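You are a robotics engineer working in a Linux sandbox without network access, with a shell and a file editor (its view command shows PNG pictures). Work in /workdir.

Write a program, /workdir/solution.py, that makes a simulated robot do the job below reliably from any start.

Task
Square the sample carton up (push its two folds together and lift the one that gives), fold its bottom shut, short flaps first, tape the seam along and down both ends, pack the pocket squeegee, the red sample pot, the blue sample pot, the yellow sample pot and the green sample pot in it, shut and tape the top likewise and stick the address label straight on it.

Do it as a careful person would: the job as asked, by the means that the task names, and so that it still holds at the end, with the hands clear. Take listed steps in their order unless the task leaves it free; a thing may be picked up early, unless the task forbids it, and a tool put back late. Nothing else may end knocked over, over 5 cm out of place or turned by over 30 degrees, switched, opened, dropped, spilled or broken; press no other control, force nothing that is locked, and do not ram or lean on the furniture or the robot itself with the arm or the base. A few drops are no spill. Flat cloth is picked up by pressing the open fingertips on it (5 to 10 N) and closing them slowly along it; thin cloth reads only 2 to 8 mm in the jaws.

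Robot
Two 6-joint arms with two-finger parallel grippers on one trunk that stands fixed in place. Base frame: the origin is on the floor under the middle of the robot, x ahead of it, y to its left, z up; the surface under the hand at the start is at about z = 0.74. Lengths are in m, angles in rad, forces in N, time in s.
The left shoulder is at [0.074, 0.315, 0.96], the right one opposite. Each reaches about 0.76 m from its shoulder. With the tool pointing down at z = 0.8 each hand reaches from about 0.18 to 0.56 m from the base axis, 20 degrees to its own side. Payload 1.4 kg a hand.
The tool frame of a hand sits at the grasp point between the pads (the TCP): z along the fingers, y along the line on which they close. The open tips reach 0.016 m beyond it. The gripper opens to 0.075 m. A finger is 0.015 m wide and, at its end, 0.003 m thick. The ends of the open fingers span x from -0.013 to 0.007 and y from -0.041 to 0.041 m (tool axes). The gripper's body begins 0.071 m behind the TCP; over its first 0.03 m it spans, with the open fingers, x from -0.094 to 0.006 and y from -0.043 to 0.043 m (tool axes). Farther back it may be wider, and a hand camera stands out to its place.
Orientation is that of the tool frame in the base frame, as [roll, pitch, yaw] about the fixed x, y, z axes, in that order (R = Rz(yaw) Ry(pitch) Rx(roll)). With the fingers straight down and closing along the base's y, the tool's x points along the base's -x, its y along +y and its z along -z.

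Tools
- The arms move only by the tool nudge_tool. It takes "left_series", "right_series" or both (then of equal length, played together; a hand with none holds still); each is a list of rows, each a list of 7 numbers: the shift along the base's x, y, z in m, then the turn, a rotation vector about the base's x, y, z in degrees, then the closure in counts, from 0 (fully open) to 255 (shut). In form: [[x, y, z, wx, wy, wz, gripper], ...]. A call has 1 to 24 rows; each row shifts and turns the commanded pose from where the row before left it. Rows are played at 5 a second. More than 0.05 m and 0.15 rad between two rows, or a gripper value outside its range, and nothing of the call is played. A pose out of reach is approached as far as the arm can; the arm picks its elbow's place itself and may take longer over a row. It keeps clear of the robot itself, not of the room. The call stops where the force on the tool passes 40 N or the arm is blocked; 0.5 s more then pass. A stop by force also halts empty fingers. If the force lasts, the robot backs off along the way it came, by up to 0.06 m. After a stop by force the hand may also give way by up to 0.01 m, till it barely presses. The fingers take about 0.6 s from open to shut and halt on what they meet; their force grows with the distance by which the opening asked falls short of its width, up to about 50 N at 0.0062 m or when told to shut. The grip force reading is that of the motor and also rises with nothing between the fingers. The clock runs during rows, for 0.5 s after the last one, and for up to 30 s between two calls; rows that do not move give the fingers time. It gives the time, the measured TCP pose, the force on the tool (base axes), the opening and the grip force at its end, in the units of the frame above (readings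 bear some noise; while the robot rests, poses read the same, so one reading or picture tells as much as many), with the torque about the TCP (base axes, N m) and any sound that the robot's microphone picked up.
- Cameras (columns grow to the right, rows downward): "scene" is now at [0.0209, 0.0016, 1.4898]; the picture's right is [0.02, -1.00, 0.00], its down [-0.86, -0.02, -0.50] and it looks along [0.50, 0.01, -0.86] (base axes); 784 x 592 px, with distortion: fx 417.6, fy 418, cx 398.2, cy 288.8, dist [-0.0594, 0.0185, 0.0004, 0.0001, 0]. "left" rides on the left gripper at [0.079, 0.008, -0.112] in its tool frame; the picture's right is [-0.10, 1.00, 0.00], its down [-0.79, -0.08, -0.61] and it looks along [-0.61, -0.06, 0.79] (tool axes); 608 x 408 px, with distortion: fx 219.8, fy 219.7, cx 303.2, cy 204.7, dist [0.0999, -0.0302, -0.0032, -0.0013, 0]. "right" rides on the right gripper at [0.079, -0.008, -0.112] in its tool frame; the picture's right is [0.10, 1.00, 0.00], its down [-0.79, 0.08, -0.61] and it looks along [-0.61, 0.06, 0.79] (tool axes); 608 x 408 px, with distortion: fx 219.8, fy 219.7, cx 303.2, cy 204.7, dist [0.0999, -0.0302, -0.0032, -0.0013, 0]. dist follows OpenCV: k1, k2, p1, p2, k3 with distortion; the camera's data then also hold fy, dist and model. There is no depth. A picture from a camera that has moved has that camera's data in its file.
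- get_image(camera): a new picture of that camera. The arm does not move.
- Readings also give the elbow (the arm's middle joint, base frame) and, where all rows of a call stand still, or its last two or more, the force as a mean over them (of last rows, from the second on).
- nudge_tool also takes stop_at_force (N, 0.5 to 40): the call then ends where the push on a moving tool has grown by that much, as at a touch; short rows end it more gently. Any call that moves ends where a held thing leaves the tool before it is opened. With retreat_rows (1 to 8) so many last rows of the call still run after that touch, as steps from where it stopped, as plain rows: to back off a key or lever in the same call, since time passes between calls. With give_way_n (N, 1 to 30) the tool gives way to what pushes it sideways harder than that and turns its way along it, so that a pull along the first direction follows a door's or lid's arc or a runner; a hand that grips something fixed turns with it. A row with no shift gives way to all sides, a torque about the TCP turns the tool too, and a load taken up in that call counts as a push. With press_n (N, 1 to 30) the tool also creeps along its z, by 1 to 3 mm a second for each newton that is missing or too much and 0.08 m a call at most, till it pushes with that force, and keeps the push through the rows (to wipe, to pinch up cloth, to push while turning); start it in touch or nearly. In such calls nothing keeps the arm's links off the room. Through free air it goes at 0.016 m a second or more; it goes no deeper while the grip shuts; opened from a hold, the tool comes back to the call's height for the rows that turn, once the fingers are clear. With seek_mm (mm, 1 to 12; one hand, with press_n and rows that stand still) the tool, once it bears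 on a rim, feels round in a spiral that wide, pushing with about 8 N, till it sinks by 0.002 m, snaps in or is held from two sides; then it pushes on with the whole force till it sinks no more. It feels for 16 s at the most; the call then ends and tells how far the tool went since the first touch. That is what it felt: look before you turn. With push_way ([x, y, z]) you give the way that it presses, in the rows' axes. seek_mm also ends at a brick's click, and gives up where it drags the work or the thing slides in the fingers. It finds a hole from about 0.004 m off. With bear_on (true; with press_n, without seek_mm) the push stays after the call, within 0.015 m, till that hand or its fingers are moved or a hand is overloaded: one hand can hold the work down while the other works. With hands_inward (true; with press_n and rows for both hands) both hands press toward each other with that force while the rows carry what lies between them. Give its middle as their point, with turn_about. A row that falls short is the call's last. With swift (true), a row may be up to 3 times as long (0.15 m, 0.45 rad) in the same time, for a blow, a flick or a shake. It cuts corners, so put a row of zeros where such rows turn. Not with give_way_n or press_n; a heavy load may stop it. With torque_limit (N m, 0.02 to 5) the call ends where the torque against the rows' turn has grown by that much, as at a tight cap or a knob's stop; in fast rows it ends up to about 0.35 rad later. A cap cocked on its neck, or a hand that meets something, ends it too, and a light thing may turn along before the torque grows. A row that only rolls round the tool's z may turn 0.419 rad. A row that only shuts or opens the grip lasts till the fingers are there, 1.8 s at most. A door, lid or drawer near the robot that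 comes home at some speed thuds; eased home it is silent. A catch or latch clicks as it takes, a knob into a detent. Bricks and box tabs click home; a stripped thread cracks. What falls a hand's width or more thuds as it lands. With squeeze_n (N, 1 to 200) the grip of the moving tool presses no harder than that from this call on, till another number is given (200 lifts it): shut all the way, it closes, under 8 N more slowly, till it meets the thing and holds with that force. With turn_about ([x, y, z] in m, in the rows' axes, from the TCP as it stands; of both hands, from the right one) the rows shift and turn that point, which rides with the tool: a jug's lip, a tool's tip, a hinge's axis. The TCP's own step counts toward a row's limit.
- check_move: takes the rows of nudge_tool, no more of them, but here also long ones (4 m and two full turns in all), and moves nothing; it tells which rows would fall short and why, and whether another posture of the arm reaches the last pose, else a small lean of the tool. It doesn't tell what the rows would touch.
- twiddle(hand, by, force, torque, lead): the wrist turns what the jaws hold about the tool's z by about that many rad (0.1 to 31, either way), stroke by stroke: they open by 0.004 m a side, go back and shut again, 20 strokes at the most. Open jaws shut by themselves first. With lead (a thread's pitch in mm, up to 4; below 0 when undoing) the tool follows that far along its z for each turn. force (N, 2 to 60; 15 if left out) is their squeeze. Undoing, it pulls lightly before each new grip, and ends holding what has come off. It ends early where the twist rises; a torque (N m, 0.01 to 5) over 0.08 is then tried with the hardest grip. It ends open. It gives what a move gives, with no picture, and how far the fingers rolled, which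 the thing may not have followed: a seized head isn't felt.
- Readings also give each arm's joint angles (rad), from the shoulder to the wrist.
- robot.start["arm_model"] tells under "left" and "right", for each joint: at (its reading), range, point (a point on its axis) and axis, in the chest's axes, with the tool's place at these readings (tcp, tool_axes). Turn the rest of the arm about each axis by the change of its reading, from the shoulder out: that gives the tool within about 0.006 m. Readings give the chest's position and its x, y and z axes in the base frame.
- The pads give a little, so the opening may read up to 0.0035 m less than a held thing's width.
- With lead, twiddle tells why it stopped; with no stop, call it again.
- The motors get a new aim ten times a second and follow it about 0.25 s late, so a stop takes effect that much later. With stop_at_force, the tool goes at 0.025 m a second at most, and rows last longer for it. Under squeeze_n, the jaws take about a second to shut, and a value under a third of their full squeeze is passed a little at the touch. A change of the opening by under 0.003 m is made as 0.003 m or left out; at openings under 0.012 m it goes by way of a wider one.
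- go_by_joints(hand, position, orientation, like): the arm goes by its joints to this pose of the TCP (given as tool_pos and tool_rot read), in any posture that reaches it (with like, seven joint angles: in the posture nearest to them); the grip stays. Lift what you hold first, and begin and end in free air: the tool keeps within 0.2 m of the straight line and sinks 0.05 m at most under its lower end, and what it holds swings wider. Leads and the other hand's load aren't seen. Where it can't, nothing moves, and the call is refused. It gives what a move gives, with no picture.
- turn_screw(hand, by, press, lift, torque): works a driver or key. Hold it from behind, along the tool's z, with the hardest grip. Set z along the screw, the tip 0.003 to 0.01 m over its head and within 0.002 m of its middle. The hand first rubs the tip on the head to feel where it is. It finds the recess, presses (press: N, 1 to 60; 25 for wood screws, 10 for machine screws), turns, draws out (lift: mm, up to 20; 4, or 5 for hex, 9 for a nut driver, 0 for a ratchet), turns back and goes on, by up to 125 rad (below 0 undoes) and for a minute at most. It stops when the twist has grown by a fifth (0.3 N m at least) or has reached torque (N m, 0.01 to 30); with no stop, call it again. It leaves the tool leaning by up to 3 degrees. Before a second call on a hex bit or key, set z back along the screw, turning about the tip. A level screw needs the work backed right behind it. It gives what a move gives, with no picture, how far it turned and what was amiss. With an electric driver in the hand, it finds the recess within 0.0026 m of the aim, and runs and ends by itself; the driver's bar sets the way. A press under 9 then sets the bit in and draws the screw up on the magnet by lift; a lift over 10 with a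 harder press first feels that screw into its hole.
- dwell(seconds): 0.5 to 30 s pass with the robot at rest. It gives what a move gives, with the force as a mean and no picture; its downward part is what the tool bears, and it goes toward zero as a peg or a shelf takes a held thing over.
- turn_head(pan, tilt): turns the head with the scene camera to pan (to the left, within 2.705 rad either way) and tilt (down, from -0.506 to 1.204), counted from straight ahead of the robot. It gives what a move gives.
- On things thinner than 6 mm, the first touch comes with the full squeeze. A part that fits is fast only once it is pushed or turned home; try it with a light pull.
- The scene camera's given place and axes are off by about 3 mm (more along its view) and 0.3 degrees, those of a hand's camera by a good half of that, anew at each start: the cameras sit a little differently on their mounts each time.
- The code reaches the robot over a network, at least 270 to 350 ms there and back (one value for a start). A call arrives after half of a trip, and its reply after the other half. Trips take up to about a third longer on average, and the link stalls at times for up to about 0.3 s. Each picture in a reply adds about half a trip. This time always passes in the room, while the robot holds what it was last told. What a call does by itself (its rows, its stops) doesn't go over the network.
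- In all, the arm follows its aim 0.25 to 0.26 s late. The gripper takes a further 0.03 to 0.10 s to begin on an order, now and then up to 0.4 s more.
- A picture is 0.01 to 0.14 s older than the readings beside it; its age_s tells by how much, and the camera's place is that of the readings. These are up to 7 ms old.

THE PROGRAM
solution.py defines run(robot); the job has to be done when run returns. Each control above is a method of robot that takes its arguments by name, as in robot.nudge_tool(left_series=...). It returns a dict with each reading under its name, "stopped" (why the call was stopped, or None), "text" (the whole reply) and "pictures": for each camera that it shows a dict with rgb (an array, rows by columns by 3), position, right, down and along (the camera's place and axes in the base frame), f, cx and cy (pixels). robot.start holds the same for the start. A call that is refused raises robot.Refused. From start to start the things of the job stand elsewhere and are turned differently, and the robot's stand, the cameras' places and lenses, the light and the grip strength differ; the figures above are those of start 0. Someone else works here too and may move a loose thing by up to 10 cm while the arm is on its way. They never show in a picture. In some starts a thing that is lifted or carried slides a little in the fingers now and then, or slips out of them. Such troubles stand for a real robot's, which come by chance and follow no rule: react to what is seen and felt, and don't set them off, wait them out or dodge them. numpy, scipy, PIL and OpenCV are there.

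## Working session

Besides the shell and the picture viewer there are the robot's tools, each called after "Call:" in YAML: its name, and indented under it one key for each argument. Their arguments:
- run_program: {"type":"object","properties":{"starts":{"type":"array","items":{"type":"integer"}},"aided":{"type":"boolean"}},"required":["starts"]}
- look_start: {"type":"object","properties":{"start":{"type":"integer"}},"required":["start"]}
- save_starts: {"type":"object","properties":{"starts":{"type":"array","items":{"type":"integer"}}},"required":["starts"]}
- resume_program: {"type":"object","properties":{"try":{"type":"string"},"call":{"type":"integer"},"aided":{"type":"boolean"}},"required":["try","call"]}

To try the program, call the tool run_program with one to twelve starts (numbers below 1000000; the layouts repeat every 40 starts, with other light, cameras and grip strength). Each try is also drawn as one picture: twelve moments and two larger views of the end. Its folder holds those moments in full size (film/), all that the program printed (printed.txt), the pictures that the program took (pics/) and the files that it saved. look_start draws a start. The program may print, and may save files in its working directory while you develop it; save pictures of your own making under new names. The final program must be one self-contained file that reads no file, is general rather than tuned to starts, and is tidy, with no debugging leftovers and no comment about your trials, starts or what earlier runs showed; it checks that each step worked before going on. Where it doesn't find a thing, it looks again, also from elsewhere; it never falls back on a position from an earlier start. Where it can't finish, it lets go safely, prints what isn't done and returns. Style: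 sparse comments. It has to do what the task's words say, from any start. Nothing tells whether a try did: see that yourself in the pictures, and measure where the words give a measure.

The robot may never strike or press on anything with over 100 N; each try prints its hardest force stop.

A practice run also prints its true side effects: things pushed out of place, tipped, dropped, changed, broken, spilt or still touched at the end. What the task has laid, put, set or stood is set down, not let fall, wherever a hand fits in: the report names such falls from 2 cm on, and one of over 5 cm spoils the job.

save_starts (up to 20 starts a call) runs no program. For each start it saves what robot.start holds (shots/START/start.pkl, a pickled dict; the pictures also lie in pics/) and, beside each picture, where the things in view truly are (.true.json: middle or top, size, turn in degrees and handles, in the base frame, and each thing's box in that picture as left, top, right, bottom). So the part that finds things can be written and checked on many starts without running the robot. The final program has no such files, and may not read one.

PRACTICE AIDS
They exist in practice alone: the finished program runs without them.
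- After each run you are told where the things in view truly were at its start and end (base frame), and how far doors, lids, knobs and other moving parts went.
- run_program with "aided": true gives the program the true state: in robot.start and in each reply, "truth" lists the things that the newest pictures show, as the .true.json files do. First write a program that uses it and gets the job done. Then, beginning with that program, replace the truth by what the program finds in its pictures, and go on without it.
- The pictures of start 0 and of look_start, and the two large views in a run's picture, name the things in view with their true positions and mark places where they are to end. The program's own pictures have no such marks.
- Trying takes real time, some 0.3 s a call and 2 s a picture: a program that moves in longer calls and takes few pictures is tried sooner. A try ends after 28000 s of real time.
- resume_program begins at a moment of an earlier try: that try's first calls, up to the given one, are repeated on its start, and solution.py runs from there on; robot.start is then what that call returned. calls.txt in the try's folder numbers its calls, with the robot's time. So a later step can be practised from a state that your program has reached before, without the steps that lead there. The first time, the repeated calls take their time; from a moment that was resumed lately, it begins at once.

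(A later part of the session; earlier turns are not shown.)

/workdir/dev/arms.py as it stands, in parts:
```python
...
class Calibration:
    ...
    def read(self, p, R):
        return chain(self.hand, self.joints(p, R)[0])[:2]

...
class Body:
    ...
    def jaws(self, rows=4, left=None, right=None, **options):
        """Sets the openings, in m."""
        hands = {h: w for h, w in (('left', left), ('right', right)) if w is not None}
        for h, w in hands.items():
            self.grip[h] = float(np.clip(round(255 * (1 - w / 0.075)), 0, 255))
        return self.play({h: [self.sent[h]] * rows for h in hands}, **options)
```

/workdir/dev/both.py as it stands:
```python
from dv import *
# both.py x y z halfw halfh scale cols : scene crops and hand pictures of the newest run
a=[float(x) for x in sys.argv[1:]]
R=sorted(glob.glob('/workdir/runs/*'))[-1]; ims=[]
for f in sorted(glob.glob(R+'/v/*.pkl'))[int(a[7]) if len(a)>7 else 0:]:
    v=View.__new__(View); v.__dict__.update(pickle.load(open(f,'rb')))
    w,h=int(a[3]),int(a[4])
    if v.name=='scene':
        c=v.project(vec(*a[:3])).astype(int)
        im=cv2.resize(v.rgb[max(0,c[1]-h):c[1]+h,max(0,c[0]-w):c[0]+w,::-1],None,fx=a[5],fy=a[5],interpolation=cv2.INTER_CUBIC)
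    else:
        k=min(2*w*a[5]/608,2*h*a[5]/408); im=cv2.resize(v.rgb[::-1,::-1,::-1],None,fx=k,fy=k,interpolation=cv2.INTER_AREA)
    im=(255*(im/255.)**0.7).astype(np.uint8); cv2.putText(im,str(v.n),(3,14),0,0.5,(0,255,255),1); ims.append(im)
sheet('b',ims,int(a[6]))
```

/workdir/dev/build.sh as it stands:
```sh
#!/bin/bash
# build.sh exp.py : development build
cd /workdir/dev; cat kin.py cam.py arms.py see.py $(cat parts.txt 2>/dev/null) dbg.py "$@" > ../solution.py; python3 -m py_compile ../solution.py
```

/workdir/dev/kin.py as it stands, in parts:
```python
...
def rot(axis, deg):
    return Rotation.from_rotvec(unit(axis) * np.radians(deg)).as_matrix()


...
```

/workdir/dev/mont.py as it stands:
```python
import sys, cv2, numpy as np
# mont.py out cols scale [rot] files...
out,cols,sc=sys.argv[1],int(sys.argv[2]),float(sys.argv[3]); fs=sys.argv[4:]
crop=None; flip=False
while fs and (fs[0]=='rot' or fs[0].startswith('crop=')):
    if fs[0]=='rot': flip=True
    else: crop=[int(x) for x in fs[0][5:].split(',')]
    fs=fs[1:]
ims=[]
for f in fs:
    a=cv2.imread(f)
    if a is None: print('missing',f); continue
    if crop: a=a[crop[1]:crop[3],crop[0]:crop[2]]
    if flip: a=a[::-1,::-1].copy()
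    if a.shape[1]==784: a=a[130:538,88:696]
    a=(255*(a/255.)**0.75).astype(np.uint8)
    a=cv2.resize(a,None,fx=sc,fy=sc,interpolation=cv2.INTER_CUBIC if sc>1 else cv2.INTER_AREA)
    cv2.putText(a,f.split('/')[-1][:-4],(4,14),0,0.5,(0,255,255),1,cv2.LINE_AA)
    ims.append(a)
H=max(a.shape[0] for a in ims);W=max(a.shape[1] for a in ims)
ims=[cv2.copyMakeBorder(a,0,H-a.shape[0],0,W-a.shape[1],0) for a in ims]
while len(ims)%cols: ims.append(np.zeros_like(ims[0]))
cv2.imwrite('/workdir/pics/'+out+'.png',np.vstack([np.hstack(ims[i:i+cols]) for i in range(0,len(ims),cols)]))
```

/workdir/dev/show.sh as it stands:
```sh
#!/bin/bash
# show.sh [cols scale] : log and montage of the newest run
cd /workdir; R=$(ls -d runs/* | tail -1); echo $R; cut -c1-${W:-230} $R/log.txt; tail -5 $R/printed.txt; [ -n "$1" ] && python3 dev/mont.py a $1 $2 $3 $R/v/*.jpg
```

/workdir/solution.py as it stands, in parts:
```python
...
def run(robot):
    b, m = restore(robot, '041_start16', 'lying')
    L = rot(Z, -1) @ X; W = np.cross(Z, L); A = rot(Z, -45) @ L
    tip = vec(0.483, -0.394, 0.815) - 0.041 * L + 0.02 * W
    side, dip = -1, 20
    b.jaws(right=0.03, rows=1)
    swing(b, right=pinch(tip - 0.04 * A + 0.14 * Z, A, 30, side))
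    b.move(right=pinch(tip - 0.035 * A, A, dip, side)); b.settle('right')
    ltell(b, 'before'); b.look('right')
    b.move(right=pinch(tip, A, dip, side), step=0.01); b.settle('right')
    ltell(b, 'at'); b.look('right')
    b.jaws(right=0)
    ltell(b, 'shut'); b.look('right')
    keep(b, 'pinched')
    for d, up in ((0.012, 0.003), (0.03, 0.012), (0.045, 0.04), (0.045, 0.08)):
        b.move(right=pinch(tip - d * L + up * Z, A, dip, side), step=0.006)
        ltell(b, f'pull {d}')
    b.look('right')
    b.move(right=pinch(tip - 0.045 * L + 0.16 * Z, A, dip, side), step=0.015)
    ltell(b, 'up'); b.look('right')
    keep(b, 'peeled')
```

```bash
cd /workdir/dev; python3 - <<'E'
s=open('e26.py').read()
s=s.replace("A = rot(Z, -45) @ L","A = rot(Z, 10) @ L").replace(" + 0.02 * W","").replace("side, dip = -1, 20","side, dip = 1, 28")
s=s.replace("tip - 0.04 * A + 0.14 * Z, A, 30","tip - 0.03 * A + 0.12 * Z, A, 35").replace("tip - 0.035 * A, A","tip - 0.03 * A, A").replace("b.jaws(right=0.03, rows=1)","b.jaws(right=0.04, rows=1)")
open('e26.py','w').write(s)
E
./build.sh e26.py
```

```text
(no output)
```

Call:
resume_program:
  try: "041_start16"
  call: 273
  aided: true

```text
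start 16: the program ran to its end; ended at 631 s after 27 calls; force stops 0; side effects: none; picture: runs/044_start16/film.png
truly, at the start (base frame, m): sample carton middle [0.407, -0.03, 0.742], turned -85.0 degrees; pocket squeegee middle [0.456, 0.258, 0.755], turned 105.0 degrees; sample carton inside top [0.363, -0.034, 0.818], turned -85.0 degrees; red sample pot middle [0.387, 0.2, 0.765], turned 90.0 degrees; blue sample pot middle [0.37, 0.285, 0.765], turned 99.0 degrees; yellow sample pot middle [0.304, 0.183, 0.765], turned 108.0 degrees; green sample pot middle [0.287, 0.268, 0.765], turned 117.0 degrees; address label middle [0.483, -0.394, 0.815], turned -91.0 degrees; sample carton front bottom flap middle [0.319, -0.038, 0.742], turned to 0.0 degrees (shut 90.0, open 0.0); sample carton left bottom flap middle [0.32, -0.007, 0.748], turned to 0.0 degrees (shut 90.0, open 0.0); sample carton back bottom flap middle [0.331, -0.187, 0.751], turned to 0.0 degrees (shut 90.0, open 0.0); goods tray middle [0.379, 0.243, 0.746], turned 102.0 degrees; sample carton left wall middle [0.405, 0.0, 0.748], turned to 2.0 degrees (shut 90.0, open 0.0); sample carton back wall middle [0.419, -0.18, 0.751], turned to 178.0 degrees (shut 90.0, open 0.0); sample carton left top flap middle [0.49, 0.006, 0.748], turned to 0.0 degrees (shut 90.0, open 0.0); sample carton front top flap middle [0.496, -0.023, 0.742], turned to 0.0 degrees (shut 90.0, open 0.0)
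truly, at the end (base frame, m): sample carton middle [0.42, -0.063, 0.895], turned -84.0 degrees; pocket squeegee middle [0.456, 0.258, 0.755], turned 105.0 degrees; red sample pot middle [0.387, 0.2, 0.765], turned 90.0 degrees; blue sample pot middle [0.37, 0.285, 0.765], turned 99.0 degrees; yellow sample pot middle [0.304, 0.183, 0.765], turned 108.0 degrees; green sample pot middle [0.287, 0.268, 0.765], turned 117.0 degrees; address label middle [0.483, -0.394, 0.815], turned -91.0 degrees; label feeder middle [0.509, -0.394, 0.777], turned -91.0 degrees; red tape gun middle [0.405, -0.547, 0.769], turned 15.0 degrees; sample carton right wall middle [0.43, -0.171, 0.819], turned to 88.8 degrees (shut 90.0, open 0.0); sample carton right top flap middle [0.346, -0.179, 0.819], turned to -0.0 degrees (shut 90.0, open 0.0); sample carton front top flap middle [0.332, -0.072, 0.895], turned to 0.4 degrees (shut 90.0, open 0.0); goods tray middle [0.379, 0.243, 0.746], turned 102.0 degrees; leaflet middle [0.684, -0.176, 0.873], turned -91.0 degrees; sample carton back top flap middle [0.332, -0.075, 0.743], turned to 1.2 degrees (shut 90.0, open 0.0)
truly, parts that move: sample carton front bottom flap turns from 90 (shut) to 0 (open) degrees: 0 at the start, 0 to 90.4 on the way, 90.4 at the end; sample carton left bottom flap turns from 90 (shut) to 0 (open) degrees: 0 at the start, 0 to 0 on the way, 0 at the end; sample carton back bottom flap turns from 90 (shut) to 0 (open) degrees: 0 at the start, 0 to 0 on the way, 0 at the end; sample carton left wall turns from 90 (shut) to 0 (open) degrees: 2 at the start, 2 to 88.8 on the way, 88.8 at the end; sample carton back wall turns from 90 (shut) to 0 (open) degrees: 178 at the start, 178 to 178 on the way, 178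 at the end; sample carton left top flap turns from 90 (shut) to 0 (open) degrees: 0 at the start, 0 to 0 on the way, 0 at the end; sample carton front top flap turns from 90 (shut) to 0 (open) degrees: 0 at the start, 0 to 0.4 on the way, 0.4 at the end; sample carton right top flap turns from 90 (shut) to 0 (open) degrees: -0 at the start, -0 to -0 on the way, -0 at the end
```

```bash
cd /workdir/dev; ./show.sh; python3 both.py 0.44 -0.39 0.85 90 60 2.2 4
```

```text
runs/044_start16
#278 t=609.5 before | r [ 427. -397.  854.] lag [29.  0. 31.] [-2.5 -1.3  4.4] F [ 3. -2. -1.] w 39.6
    [([0.483, -0.394, 0.815], -91.0, 0, [0.814, 0.816]), ([0.509, -0.394, 0.777], -91.0, 0, [0.74, 0.815])]
#283 t=614.2 at | r [ 453. -404.  855.] lag [ 26. -12.  32.] [-2.4 -3.1  0.8] F [ 2. -1.  0.] w 39.6
    [([0.483, -0.394, 0.815], -91.0, 0, [0.814, 0.816]), ([0.509, -0.394, 0.777], -91.0, 0, [0.74, 0.815])]
#286 t=617.1 shut | r [ 453. -404.  854.] lag [ 25. -12.  32.] [-2.1 -3.1  0.8] F [-1.  1.  1.] w 0.0
    [([0.483, -0.394, 0.815], -91.0, 0, [0.814, 0.816]), ([0.509, -0.394, 0.777], -91.0, 0, [0.74, 0.815])]
KEEP pinched at call 288 t=617.1
#289 t=619.4 pull 0.012 | r [ 441. -404.  857.] lag [ 25. -12.  31.] [-1.9 -3.   0.6] F [ 3. -1. -2.] w 0.0
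    [([0.483, -0.394, 0.815], -91.0, 0, [0.814, 0.816]), ([0.509, -0.394, 0.777], -91.0, 0, [0.74, 0.815])]
#291 t=621.6 pull 0.03 | r [ 425. -405.  865.] lag [ 27. -13.  31.] [-2.3 -2.9  0.4] F [ 1. -1. -1.] w 0.0
    [([0.483, -0.394, 0.815], -91.0, 0, [0.814, 0.816]), ([0.509, -0.394, 0.777], -91.0, 0, [0.74, 0.815])]
#293 t=624.0 pull 0.045 | r [ 412. -405.  891.] lag [ 30. -13.  29.] [-2.4 -3.   0.4] F [ 5. -2. -4.] w 0.0
    [([0.483, -0.394, 0.815], -91.0, 0, [0.814, 0.816]), ([0.509, -0.394, 0.777], -91.0, 0, [0.74, 0.815])]
#295 t=626.8 pull 0.045 | r [ 414. -408.  925.] lag [ 31. -16.  22.] [-2.3 -2.8  0.4] F [ 0.  1. -0.] w 0.0
    [([0.483, -0.394, 0.815], -91.0, 0, [0.814, 0.816]), ([0.509, -0.394, 0.777], -91.0, 0, [0.74, 0.815])]
#298 t=629.9 up | r [ 421. -415. 1000.] lag [ 39. -23.  17.] [-2.3 -2.6  0.3] F [-1.  0. -3.] w 0.0
    [([0.483, -0.394, 0.815], -91.0, 0, [0.814, 0.816]), ([0.509, -0.394, 0.777], -91.0, 0, [0.74, 0.815])]
KEEP peeled at call 300 t=629.9
```

View /workdir/pics/b.png

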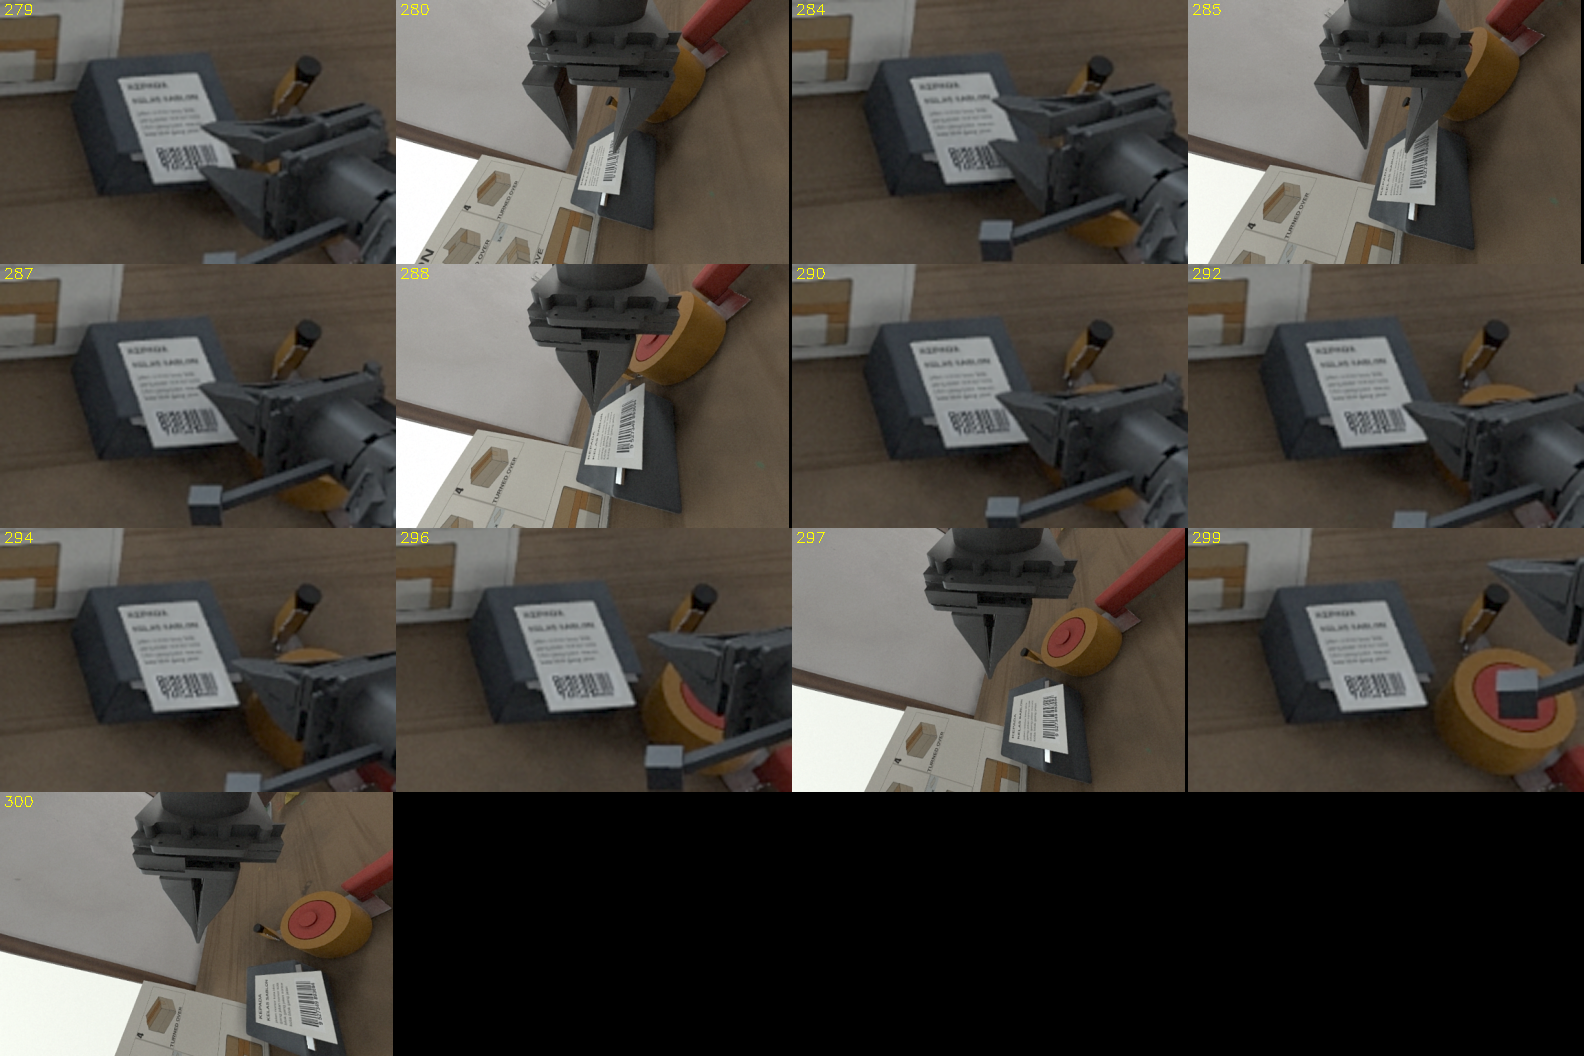

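```bash
cd /workdir/dev; wc -l *.py | tail -60; cat arms.py
```

```text
   205 arms.py
    14 both.py
    66 cal1.py
    29 cal2.py
    32 cal3.py
    37 cam.py
    56 core0.py
   183 dbg.py
    33 dv.py
    34 e1.py
    34 e10.py
    34 e11.py
    33 e12.py
    38 e13.py
    53 e14.py
    38 e15.py
    27 e16.py
    29 e17.py
    16 e18.py
    48 e19.py
    31 e2.py
    33 e20.py
    21 e21.py
     8 e22.py
    20 e23.py
    60 e24.py
    19 e25.py
    36 e26.py
    12 e3.py
    33 e4.py
    57 e5.py
    26 e6.py
    59 e7.py
    26 e8.py
    37 e9.py
    22 geo.py
    81 gun.py
   120 job.py
    22 k1.py
    21 k10.py
    34 k11.py
    18 k2.py
    13 k3.py
     7 k4.py
     9 k5.py
    10 k6.py
    25 k7.py
     7 k8.py
    17 k9.py
    98 kin.py
    11 lay.py
    23 mont.py
    15 ov.py
    46 room.py
   263 see.py
    14 t1.py
    24 t2.py
    15 t3.py
    10 zoom.py
  2442 total


class Trouble(Exception):
    """A step that could not be done."""


def pressing(pose, force=(0, 0, 0), point=None):
    """A pose together with the force that the hand is to exert there at a point."""
    p, R = pose[:2]
    force = np.asarray(force, float)
    return p, R, np.r_[force, np.cross((p if point is None else point) - p, force)]


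def blend(a, b, t):
    return a[0] + t * (b[0] - a[0]), expm(t * logm(b[1] @ a[1].T)) @ a[1], a[2] + t * (b[2] - a[2])


def shifted(pose, d):
    return (pose[0] + d, *pose[1:])


class Calibration:
    """How an arm truly stands: joint zeros, shift and turn of its foot, shift and turn of its camera."""
    SIGMA = np.r_[np.radians([0.6, 0.6, 1.0, 4.0, 3.0, 1.0]), [0.012] * 3, np.radians([0.4, 0.7, 0.3]),
                  [0.0017] * 3, np.radians([0.2] * 3)]

    def __init__(self, hand, x=None):
        self.hand = hand
        self.x = np.zeros(18) if x is None else x
        self.foot = vec(0.06, 0.3 * SIDE[hand], 0.92)
        self.tilt = expm(self.x[9:12])

    def true(self, p, R):
        p, R = chain(self.hand, ik(self.hand, p, R)[0] + self.x[:6])[:2]
        return self.foot + self.tilt @ (p - self.foot) + self.x[6:9], self.tilt @ R

    def joints(self, p, R):
        q, margin = ik(self.hand, self.foot + self.tilt.T @ (p - self.x[6:9] - self.foot), self.tilt.T @ R)
        q = q - self.x[:6]
        return q, min(np.min(q - Q_MIN), np.min(Q_MAX - q), 1.0 if margin > 0 else q[2] - 0.3)

    def read(self, p, R):
        return chain(self.hand, self.joints(p, R)[0])[:2]

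    def camera(self, reading, place, axes):
        p, R = self.true(*reading)
        to_true = R @ reading[1].T
        return p + to_true @ (place - reading[0]) + R @ self.x[12:15], R @ expm(self.x[15:18]) @ R.T @ to_true @ axes


class Body:
    """The two arms and the cameras, in true coordinates. Forces are made by bending the soft joints."""
    STIFFNESS = vec(80, 80, 70, 10, 11, 10)

    def __init__(self, robot):
        self.robot = robot
        self.last = robot.start
        self.cal = {h: Calibration(h) for h in SIDE}
        self.grip = {h: 0.0 for h in SIDE}
        self.load = {h: (0.0, np.zeros(3)) for h in SIDE}
        self.head = np.zeros(6)
        self.sent, self.goal, self.trim = {}, {}, {}
        for h in SIDE:
            self.rebase(h)

    def rebase(self, h):
        self.sent[h], self.goal[h], self.trim[h] = self.reading(h), pressing(self.pose(h)), np.zeros(6)

    def call(self, name, **args):
        reply = getattr(self.robot, name)(**args)
        if 'left_tool_pos' in reply:
            self.last = reply
        return reply

    def reading(self, h):
        return np.array(self.last[h + '_tool_pos']), Rotation.from_euler('xyz', self.last[h + '_tool_rot']).as_matrix()

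    def pose(self, h):
        return self.cal[h].true(*self.reading(h))

    def aim(self, h):
        return self.goal[h][:2]

    def width(self, h):
        return self.last[h + '_gripper_width']

    def force(self, h):
        return np.array(self.last.get(h + '_mean force', self.last[h + '_force']))

    def margin(self, h, pose):
        return self.cal[h].joints(*pose[:2])[1]

    def look(self, camera='scene'):
        view = View(self.call('get_image', camera=camera)['pictures'][camera])
        view.name = camera
        view.given = view.p, view.R
        view.hands = {h: (*self.pose(h), self.width(h)) for h in SIDE}
        if camera == 'scene':
            view.p, view.R = view.p + view.R @ self.head[:3], view.R @ expm(self.head[3:])
        else:
            view.reading = self.reading(camera)
            view.p, view.R = self.cal[camera].camera(view.reading, *view.given)
        return view

    def command(self, h, pose):
        """The pose to ask for, so that the arm gets to this one under its load and its push."""
        q = self.cal[h].joints(*pose[:2])[0]
        p, R, points, axes = chain(h, q)
        weight, centre = self.load[h]
        force, moment = pose[2][:3] + weight * Z, pose[2][3:] + np.cross(R @ centre, weight * Z)
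        q = q + (axes * (np.cross(p - points, force) + moment)).sum(1) / self.STIFFNESS + self.trim[h]
        return chain(h, np.clip(q, Q_MIN + vec(0.06, 0.06, 0.27, 0.06, 0.06, 0.06), Q_MAX - 0.06))[:2]

    def move(self, left=None, right=None, step=0.04, turn=0.12, rest=0, **options):
        """Takes each hand through its poses; lists of equal length are played in step."""
        ways = {h: w if isinstance(w, list) else [w] for h, w in (('left', left), ('right', right)) if w is not None}
        legs = max(len(w) for w in ways.values())
        ways = {h: [self.goal[h]] + [s if len(s) > 2 else pressing(s) for s in w + [w[-1]] * (legs - len(w))]
                for h, w in ways.items()}
        stations = {h: [] for h in ways}
        for i in range(legs):
            n = 1
            for h, w in ways.items():
                (p0, R0), (p1, R1) = (stations[h] or [self.sent[h]])[-1], self.command(h, w[i + 1])
                n = max(n, int(np.ceil(max(np.linalg.norm(p1 - p0) / step, np.linalg.norm(logm(R1 @ R0.T)) / turn) - 0.01)))
            for h, w in ways.items():
                stations[h] += [self.command(h, blend(w[i], w[i + 1], (k + 1) / n)) for k in range(n)]
        for h, w in ways.items():
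            stations[h] += [stations[h][-1]] * rest
            self.goal[h] = w[-1]
        return self.play(stations, **options)

    def play(self, stations, **options):
        total = len(next(iter(stations.values())))
        size = int(np.ceil(total / np.ceil(total / 24)))
        for first in range(0, total, size):
            series = {}
            for h, way in stations.items():
                rows, (p, R) = [], self.sent[h]
                for p1, R1 in way[first:first + size]:
                    d, w = p1 - p, logm(R1 @ R.T)
                    cut = min(1.0, 0.049 / (np.linalg.norm(d) + 1e-9), 0.148 / (np.linalg.norm(w) + 1e-9))
                    rows.append([round(float(v), 6) for v in (*(d * cut), *np.degrees(w * cut), self.grip[h])])
                    p, R = p + d * cut, expm(w * cut) @ R
                series[h + '_series'] = rows
                self.sent[h] = p, R
            reply = self.call('nudge_tool', **series, **options)
            short = [h for h in stations if reply['stopped'] or f'{h} hand out of reach' in reply['text']]
            for h in short:
                self.rebase(h)
            if short:
                return False
        return True

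    def settle(self, *hands, tries=2, within=0.0015):
        """Trims the command until the readings meet the goal; for hands that touch nothing."""
        for _ in range(tries):
            off = {}
            for h in hands:
                (p, R), (p1, R1) = self.aim(h), self.pose(h)
                if np.linalg.norm(p - p1) > within or np.linalg.norm(logm(R @ R1.T)) > 10 * within:
                    error = self.cal[h].joints(p, R)[0] - self.cal[h].joints(p1, R1)[0]
                    self.trim[h] = self.trim[h] + np.clip(error, -0.5 / self.STIFFNESS - 0.01, 0.5 / self.STIFFNESS + 0.01)
                    off[h] = self.goal[h]
            if not off:
                return
            self.move(**off)

    def correct(self, h, limit, yielding):
        """Bends the joints further by what they lag; a yielding hand may lag along its push."""
        (p, R, push), now = self.goal[h], self.pose(h)
        if yielding and np.linalg.norm(push[:3]) > 0.1:
            n = unit(push[:3])
            lever = np.cross(push[:3], push[3:]) / (push[:3] @ push[:3])
            p = p + n * (n @ (now[0] + now[1] @ R.T @ lever - p - lever))
        q = self.cal[h].joints(p, R)[0]
        trim = self.trim[h] + 0.8 * (q - self.cal[h].joints(*now)[0])
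        self.trim[h] = trim * min(1.0, limit / (np.linalg.norm(self.extra(h, trim)) + 1e-9))

    def extra(self, h, trim=None):
        """The force at the TCP that a trim of the joints amounts to."""
        p, _, points, axes = chain(h, self.cal[h].joints(*self.aim(h))[0])
        weight = 1 / np.sqrt(self.STIFFNESS)
        torque = self.STIFFNESS * (self.trim[h] if trim is None else trim)
        return np.linalg.lstsq(np.cross(axes, p - points) * weight[:, None], torque * weight, rcond=None)[0]

    def follow(self, poses, limit=15, yielding=(), **options):
        """Goes through poses (by hand) one at a time and makes up for the lag after each."""
        for pose in poses:
            if not self.move(**pose, **options):
                return False
            for h in pose:
                self.correct(h, limit, h in yielding)
        return True

    def relax(self, *hands):
        for h in hands:
            self.trim[h] = np.zeros(6)

    def jaws(self, rows=4, left=None, right=None, **options):
        """Sets the openings, in m."""
        hands = {h: w for h, w in (('left', left), ('right', right)) if w is not None}
        for h, w in hands.items():
            self.grip[h] = float(np.clip(round(255 * (1 - w / 0.075)), 0, 255))
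        return self.play({h: [self.sent[h]] * rows for h in hands}, **options)
```

```bash
cd /workdir/dev; cat kin.py cam.py; cat build.sh parts.txt; cat dbg.py
```

```text
import numpy as np
import cv2
from scipy.ndimage import map_coordinates
from scipy.optimize import least_squares
from scipy.spatial.transform import Rotation

PI = np.pi
X, Y, Z = np.eye(3)
SIDE = {'left': 1.0, 'right': -1.0}
DOWN = np.diag([-1.0, 1.0, -1.0])
Q_MIN = np.array([-2.583, -1.536, 0.035, -1.536, 0.035, -2.059])
Q_MAX = np.array([3.019, 2.059, 3.054, 1.536, 3.107, 2.059])
WRIST_TO_TCP = np.array([0.044, 0.0, 0.1663])
SHOULDER_Z = 0.96


def vec(*a):
    return np.array(a, float)


def unit(v):
    v = np.asarray(v, float)
    return v / (np.linalg.norm(v) + 1e-12)


def rot(axis, deg):
    return Rotation.from_rotvec(unit(axis) * np.radians(deg)).as_matrix()


def expm(w):
    return Rotation.from_rotvec(w).as_matrix()


def logm(R):
    return Rotation.from_matrix(R).as_rotvec()


def frame(z, x):
    """Tool axes with the fingers along z and the camera's side towards x."""
    z = unit(z)
    x = unit(np.asarray(x, float) - z * np.dot(x, z))
    return np.column_stack([x, np.cross(z, x), z])


def _rx(a):
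    c, s = np.cos(a), np.sin(a)
    return np.array([[1, 0, 0], [0, c, -s], [0, s, c]])


def _ry(a):
    c, s = np.cos(a), np.sin(a)
    return np.array([[c, 0, s], [0, 1, 0], [-s, 0, c]])


def _rz(a):
    c, s = np.cos(a), np.sin(a)
    return np.array([[c, -s, 0], [s, c, 0], [0, 0, 1]])


def chain(hand, q):
    """TCP, tool axes, and a point and the axis of every joint."""
    s = SIDE[hand]
    p1 = vec(0.06, 0.3 * s, SHOULDER_Z)
    R1 = _rz(-s * q[0])
    p2 = p1 + R1 @ vec(0.02, 0, 0)
    R2 = R1 @ _ry(q[1])
    p3 = p2 + R2 @ vec(0, 0, 0.264)
    R3 = R2 @ _ry(q[2] - PI / 2)
    p4 = p3 + R3 @ vec(0.245, 0, 0.06)
    R4 = R3 @ _ry(q[3] - PI / 2)
    p5 = p4 + R4 @ vec(0, 0, -0.074)
    R5 = R4 @ _rx(s * (q[4] - PI / 2))
    R = R5 @ _rz(s * q[5]) @ DOWN
    points = np.array([p1, p2, p3, p4, p5, p5])
    axes = np.array([-s * Z, R1[:, 1], R1[:, 1], R1[:, 1], s * R4[:, 0], s * R5[:, 2]])
    return p5 + R @ WRIST_TO_TCP, R, points, axes


def ik(hand, p, R):
    """Joint angles for a pose and their least margin to the limits (below 0: out of reach)."""
    s = SIDE[hand]
    w = p - R @ WRIST_TO_TCP - vec(0.06, 0.3 * s, SHOULDER_Z)
    a1 = np.arctan2(w[1], w[0])
    M = _rz(-a1) @ R @ DOWN
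    a5 = -np.arcsin(np.clip(M[1, 2], -1, 1))
    pitch = np.arctan2(M[0, 2], M[2, 2])
    a6 = np.arctan2(M[1, 0], M[1, 1])
    r = np.hypot(w[0], w[1]) - 0.02 + 0.074 * np.sin(pitch)
    h = w[2] + 0.074 * np.cos(pitch)
    upper, fore, bend = 0.264, np.hypot(0.245, 0.06), np.arctan2(0.245, 0.06)
    d = np.hypot(r, h)
    c = np.clip((d * d - upper ** 2 - fore ** 2) / (2 * upper * fore), -1, 1)
    e = np.arccos(c)
    q2 = np.arctan2(r, h) - np.arctan2(fore * np.sin(e), upper + fore * c)
    q3 = e - bend + PI / 2
    q = vec(-s * a1, q2, q3, pitch - q2 - q3 + PI, s * a5 + PI / 2, s * a6)
    margin = min(np.min(q - Q_MIN), np.min(Q_MAX - q), (upper + fore - d) * 10)
    return q, margin


class View:
    """A picture with its camera. R's columns are the picture's right, down and along."""

    def __init__(self, pic):
        self.rgb = np.ascontiguousarray(pic['rgb'])
        self.p = np.array(pic['position'], float)
        u, _, vt = np.linalg.svd(np.column_stack([pic['right'], pic['down'], pic['along']]))
        self.R = u @ vt
        self.K = np.array([[pic['f'], 0, pic['cx']], [0, pic.get('fy', pic['f']), pic['cy']], [0, 0, 1.0]])
        self.dist = np.array(pic.get('dist', np.zeros(5)), float)
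        self.h, self.w = self.rgb.shape[:2]

    def project(self, pts):
        c = (np.asarray(pts, float) - self.p) @ self.R
        depth = np.maximum(c[..., 2], 1e-3)
        x, y = c[..., 0] / depth, c[..., 1] / depth
        k1, k2, p1, p2, k3 = self.dist
        r2 = np.minimum(x * x + y * y, 3.0)
        s = 1 + r2 * (k1 + r2 * (k2 + r2 * k3))
        u = x * s + 2 * p1 * x * y + p2 * (r2 + 2 * x * x)
        v = y * s + p1 * (r2 + 2 * y * y) + 2 * p2 * x * y
        return np.stack([self.K[0, 0] * u + self.K[0, 2], self.K[1, 1] * v + self.K[1, 2]], -1)

    def rays(self, px):
        px = np.asarray(px, float)
        n = cv2.undistortPointsIter(px.reshape(-1, 1, 2), self.K, self.dist, None, None, (3, 30, 1e-6)).reshape(-1, 2)
        return (np.c_[n, np.ones(len(n))] @ self.R.T).reshape(px.shape[:-1] + (3,))

    def on_plane(self, px, z):
        d = self.rays(px)
        return self.p + d * ((z - self.p[2]) / d[..., 2:3])

    def sample(self, pts, img=None):
        px = self.project(pts).astype(np.float32)
        return cv2.remap(self.rgb if img is None else img, px[..., 0], px[..., 1], cv2.INTER_LINEAR)
#!/bin/bash
# build.sh exp.py : development build
cd /workdir/dev; cat kin.py cam.py arms.py see.py $(cat parts.txt 2>/dev/null) dbg.py "$@" > ../solution.py; python3 -m py_compile ../solution.py
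job.py gun.py


import pickle, time, os, sys, traceback
np.set_printoptions(precision=4, suppress=True, linewidth=200)
LOG = open('log.txt', 'w')


def log(*a):
    print(*a, file=LOG, flush=True)


class Counted:
    def __init__(self, robot, n=0):
        self._r, self.n, self.start, self.Refused = robot, n, robot.start, robot.Refused
        self.truth = {t['name']: t for t in robot.start.get('truth') or []}
        self.fresh = []
        self.pics = 0

    def __getattr__(self, name):
        f = getattr(self._r, name)

        def g(**kw):
            r = f(**kw)
            self.n += 1
            if r.get('truth'):
                self.fresh = [t['name'] for t in r['truth']]
                self.truth.update({t['name']: t for t in r['truth']})
            if name != 'get_image':
                extra = [l for l in r['text'].split('\n') if not l.startswith(('time_s', 'left_', 'right_', 'chest', 'head pan', 'left joints', 'right joints'))]
                if r.get('stopped') or extra:
                    log(f'  #{self.n} {name}', [e[:160] for e in extra if not e.startswith('stops so far')] or '')
            return r
        return g


_look = Body.look


def _dbg_look(self, camera='scene'):
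    v = _look(self, camera)
    n = self.robot.n
    v.n = n
    v.truth = {k: self.robot.truth[k] for k in self.robot.fresh}
    os.makedirs('v', exist_ok=True)
    pickle.dump(v.__dict__, open(f'v/{n:04d}_{camera}.pkl', 'wb'))
    cv2.imwrite(f'v/{n:04d}_{camera}.jpg', v.rgb[..., ::-1] if camera == 'scene' else v.rgb[::-1, ::-1, ::-1], [1, 95])
    return v


Body.look = _dbg_look


RAW = []


def tell(b, tag='', hands=('left', 'right')):
    RAW.append((b.robot.n, tag, dict(b.sent), {k: v for k, v in b.last.items() if k not in ('pictures', 'truth', 'text')}))
    pickle.dump(RAW, open('raw.pkl', 'wb'))
    s = f'#{b.robot.n} t={b.last["time_s"]} {tag}'
    for h in hands:
        (p, R), (p0, R0) = b.pose(h), b.aim(h)
        s += f' | {h[0]} {(p * 1000).round()} lag {((p - p0) * 1000).round()} {np.degrees(logm(R @ R0.T)).round(1)} F {b.force(h).round()} w {b.width(h) * 1000:.1f}'
    log(s)


def angles(b):
    T = b.robot.truth
    log('   ', ' '.join(''.join(w[0] for w in k[14:].split()).replace('f', 'F', 1 if 'front' in k else 0).rstrip('f') + f"={T[k]['now']:g}" for k in sorted(b.robot.fresh) if 'now' in T[k]),
        *[(k[-6:], T[k]['centre'], T[k]['yaw'], T[k]['tilt']) for k in b.robot.fresh if k in ('sample carton', 'red tape gun')])


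def keep(b, tag, **more):
    d = {k: v for k, v in b.__dict__.items() if k not in ('robot', 'cal')}
    d['last'] = {k: v for k, v in b.last.items() if k != 'pictures'}
    pickle.dump((d, {h: c.x for h, c in b.cal.items()}, b.robot.n, b.robot.truth, more), open(f'state_{tag}.pkl', 'wb'))
    log(f'KEEP {tag} at call {b.robot.n} t={b.last["time_s"]}')


def restore(robot, run, tag):
    d, cal, n, truth, more = pickle.load(open(f'/workdir/runs/{run}/state_{tag}.pkl', 'rb'))
    b = Body.__new__(Body)
    b.__dict__.update(d)
    b.robot = Counted(robot, n)
    b.robot.truth = truth
    b.cal = {h: Calibration(h, x) for h, x in cal.items()}
    if not hasattr(b, 'goal'):
        b.goal = {h: pressing(b.cal[h].true(*b.sent[h])) for h in SIDE}
        b.trim = {h: np.zeros(6) for h in SIDE}
        b.load = {h: (0.0, np.zeros(3)) for h in SIDE}
    return b, more


def eye_pose(b, h, target, eye, axis=(-0.3, 0, 1)):
    """Hand pose whose camera stands at eye and sees target; the roll with the best margin."""
    a, d, best = unit(axis), unit(target - eye), None
    R0 = Rotation.align_vectors([d], [a])[0].as_matrix()
    for r in range(0, 360, 10):
        R = rot(d, r) @ R0
        pose = eye - R @ vec(0.079, 0, -0.112), R
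        m = min(b.margin(h, pose), 0.5) + pose[0][2] * 0.5
        if best is None or m > best[0]:
            best = m, pose
    log('eye pose margin', round(b.margin(h, best[1]), 2), best[1][0])
    return best[1]


def resume_raw(robot, run, tag, raw_run, n, **grip):
    b, m = restore(robot, run, tag)
    b.robot.n = n
    b.last = robot.start
    b.sent = [r for r in pickle.load(open(f'/workdir/runs/{raw_run}/raw.pkl', 'rb')) if r[0] <= n][-1][2]
    b.grip.update(grip)
    return b, m


def carton_truth(b):
    """Front wall's frame from the newest picture."""
    T = b.robot.truth
    c = T['sample carton inside'] if 'sample carton inside' in b.robot.fresh else None
    if 'sample carton' in b.robot.fresh:
        c = T['sample carton']
        return vec(*c['centre'][:2], TABLE), rot(Z, c['yaw'])
    C = rot(Z, c['yaw'])
    return vec(*c['top'][:2], TABLE) + 0.0445 * C[:, 1], C


def wall_angle(b):
    T = b.robot.truth
    for k in b.robot.fresh:
        if k.endswith(('left wall', 'right wall')): return T[k]['now']
    return 180 - T['sample carton back wall']['now']


def stand_truth(b):
    """Middle, long axis and shear of the standing carton."""
    T = b.robot.truth
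    f = [k for k in b.robot.fresh if k.startswith('sample carton')]
    pts = {k[14:].split()[0]: vec(*T[k]['pivot']) if 0 else vec(*T[k]['centre']) for k in f if k.endswith('wall')}
    if 'sample carton' in f: pts['front'] = vec(*T['sample carton']['centre'])
    for k in f:
        if k.endswith('flap') and k.split()[2] not in pts: pts[k.split()[2]] = vec(*T[k]['pivot'])
    return pts


_move = Body.move


def _dbg_move(self, left=None, right=None, **kw):
    for h, w in (('left', left), ('right', right)):
        if w is None: continue
        w = w if isinstance(w, list) else [w]
        ms = [self.cal[h].joints(*p[:2]) for p in w]
        k = int(np.argmin([m for _, m in ms])); q, m = ms[k]
        if m < 0.08:
            log(f'  !! #{self.robot.n + 1} {h} margin {m:.2f} at {k}/{len(w)} j{int(np.argmin(np.minimum(q - Q_MIN, Q_MAX - q))) + 1} {w[k][0].round(3)}')
    return _move(self, left=left, right=right, **kw)


Body.move = _dbg_move


def fix_frame(b, d=(0.011, 0.002, 0.001)):
    d = vec(*d)
    for h in SIDE:
        x = b.cal[h].x.copy(); x[6:9] += d
        b.cal[h] = Calibration(h, x); b.goal[h] = shifted(b.goal[h], d)


def standing(b):
    P = stand_truth(b)
    u = unit((P['right'] - P['left']) * vec(1, 1, 0)) if 'right' in P and 'left' in P else None
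    if u is None:
        c = b.robot.truth['sample carton inside']
        return vec(*c['top'][:2], 0.913), rot(Z, c['yaw']) @ X
    return vec(*(0.5 * (P['left'] + P['right']))[:2], 0.913), u


def gtell(b, tag, rim, u):
    r, G = roller_now(b)
    p, R = b.aim('right')
    r0 = p + R @ GRIP.T @ (ROLLER - GRIP_AT)
    C = np.column_stack([u, np.cross(Z, u), Z])
    log(f'#{b.robot.n} {tag} roller {((r - rim) @ C * 1000).round()} lag {((r - r0) @ C * 1000).round()} F {(b.force("right") @ C).round()} Fl {(b.force("left") @ C).round()} l {((b.pose("left")[0] - rim) @ C * 1000).round()}')
```

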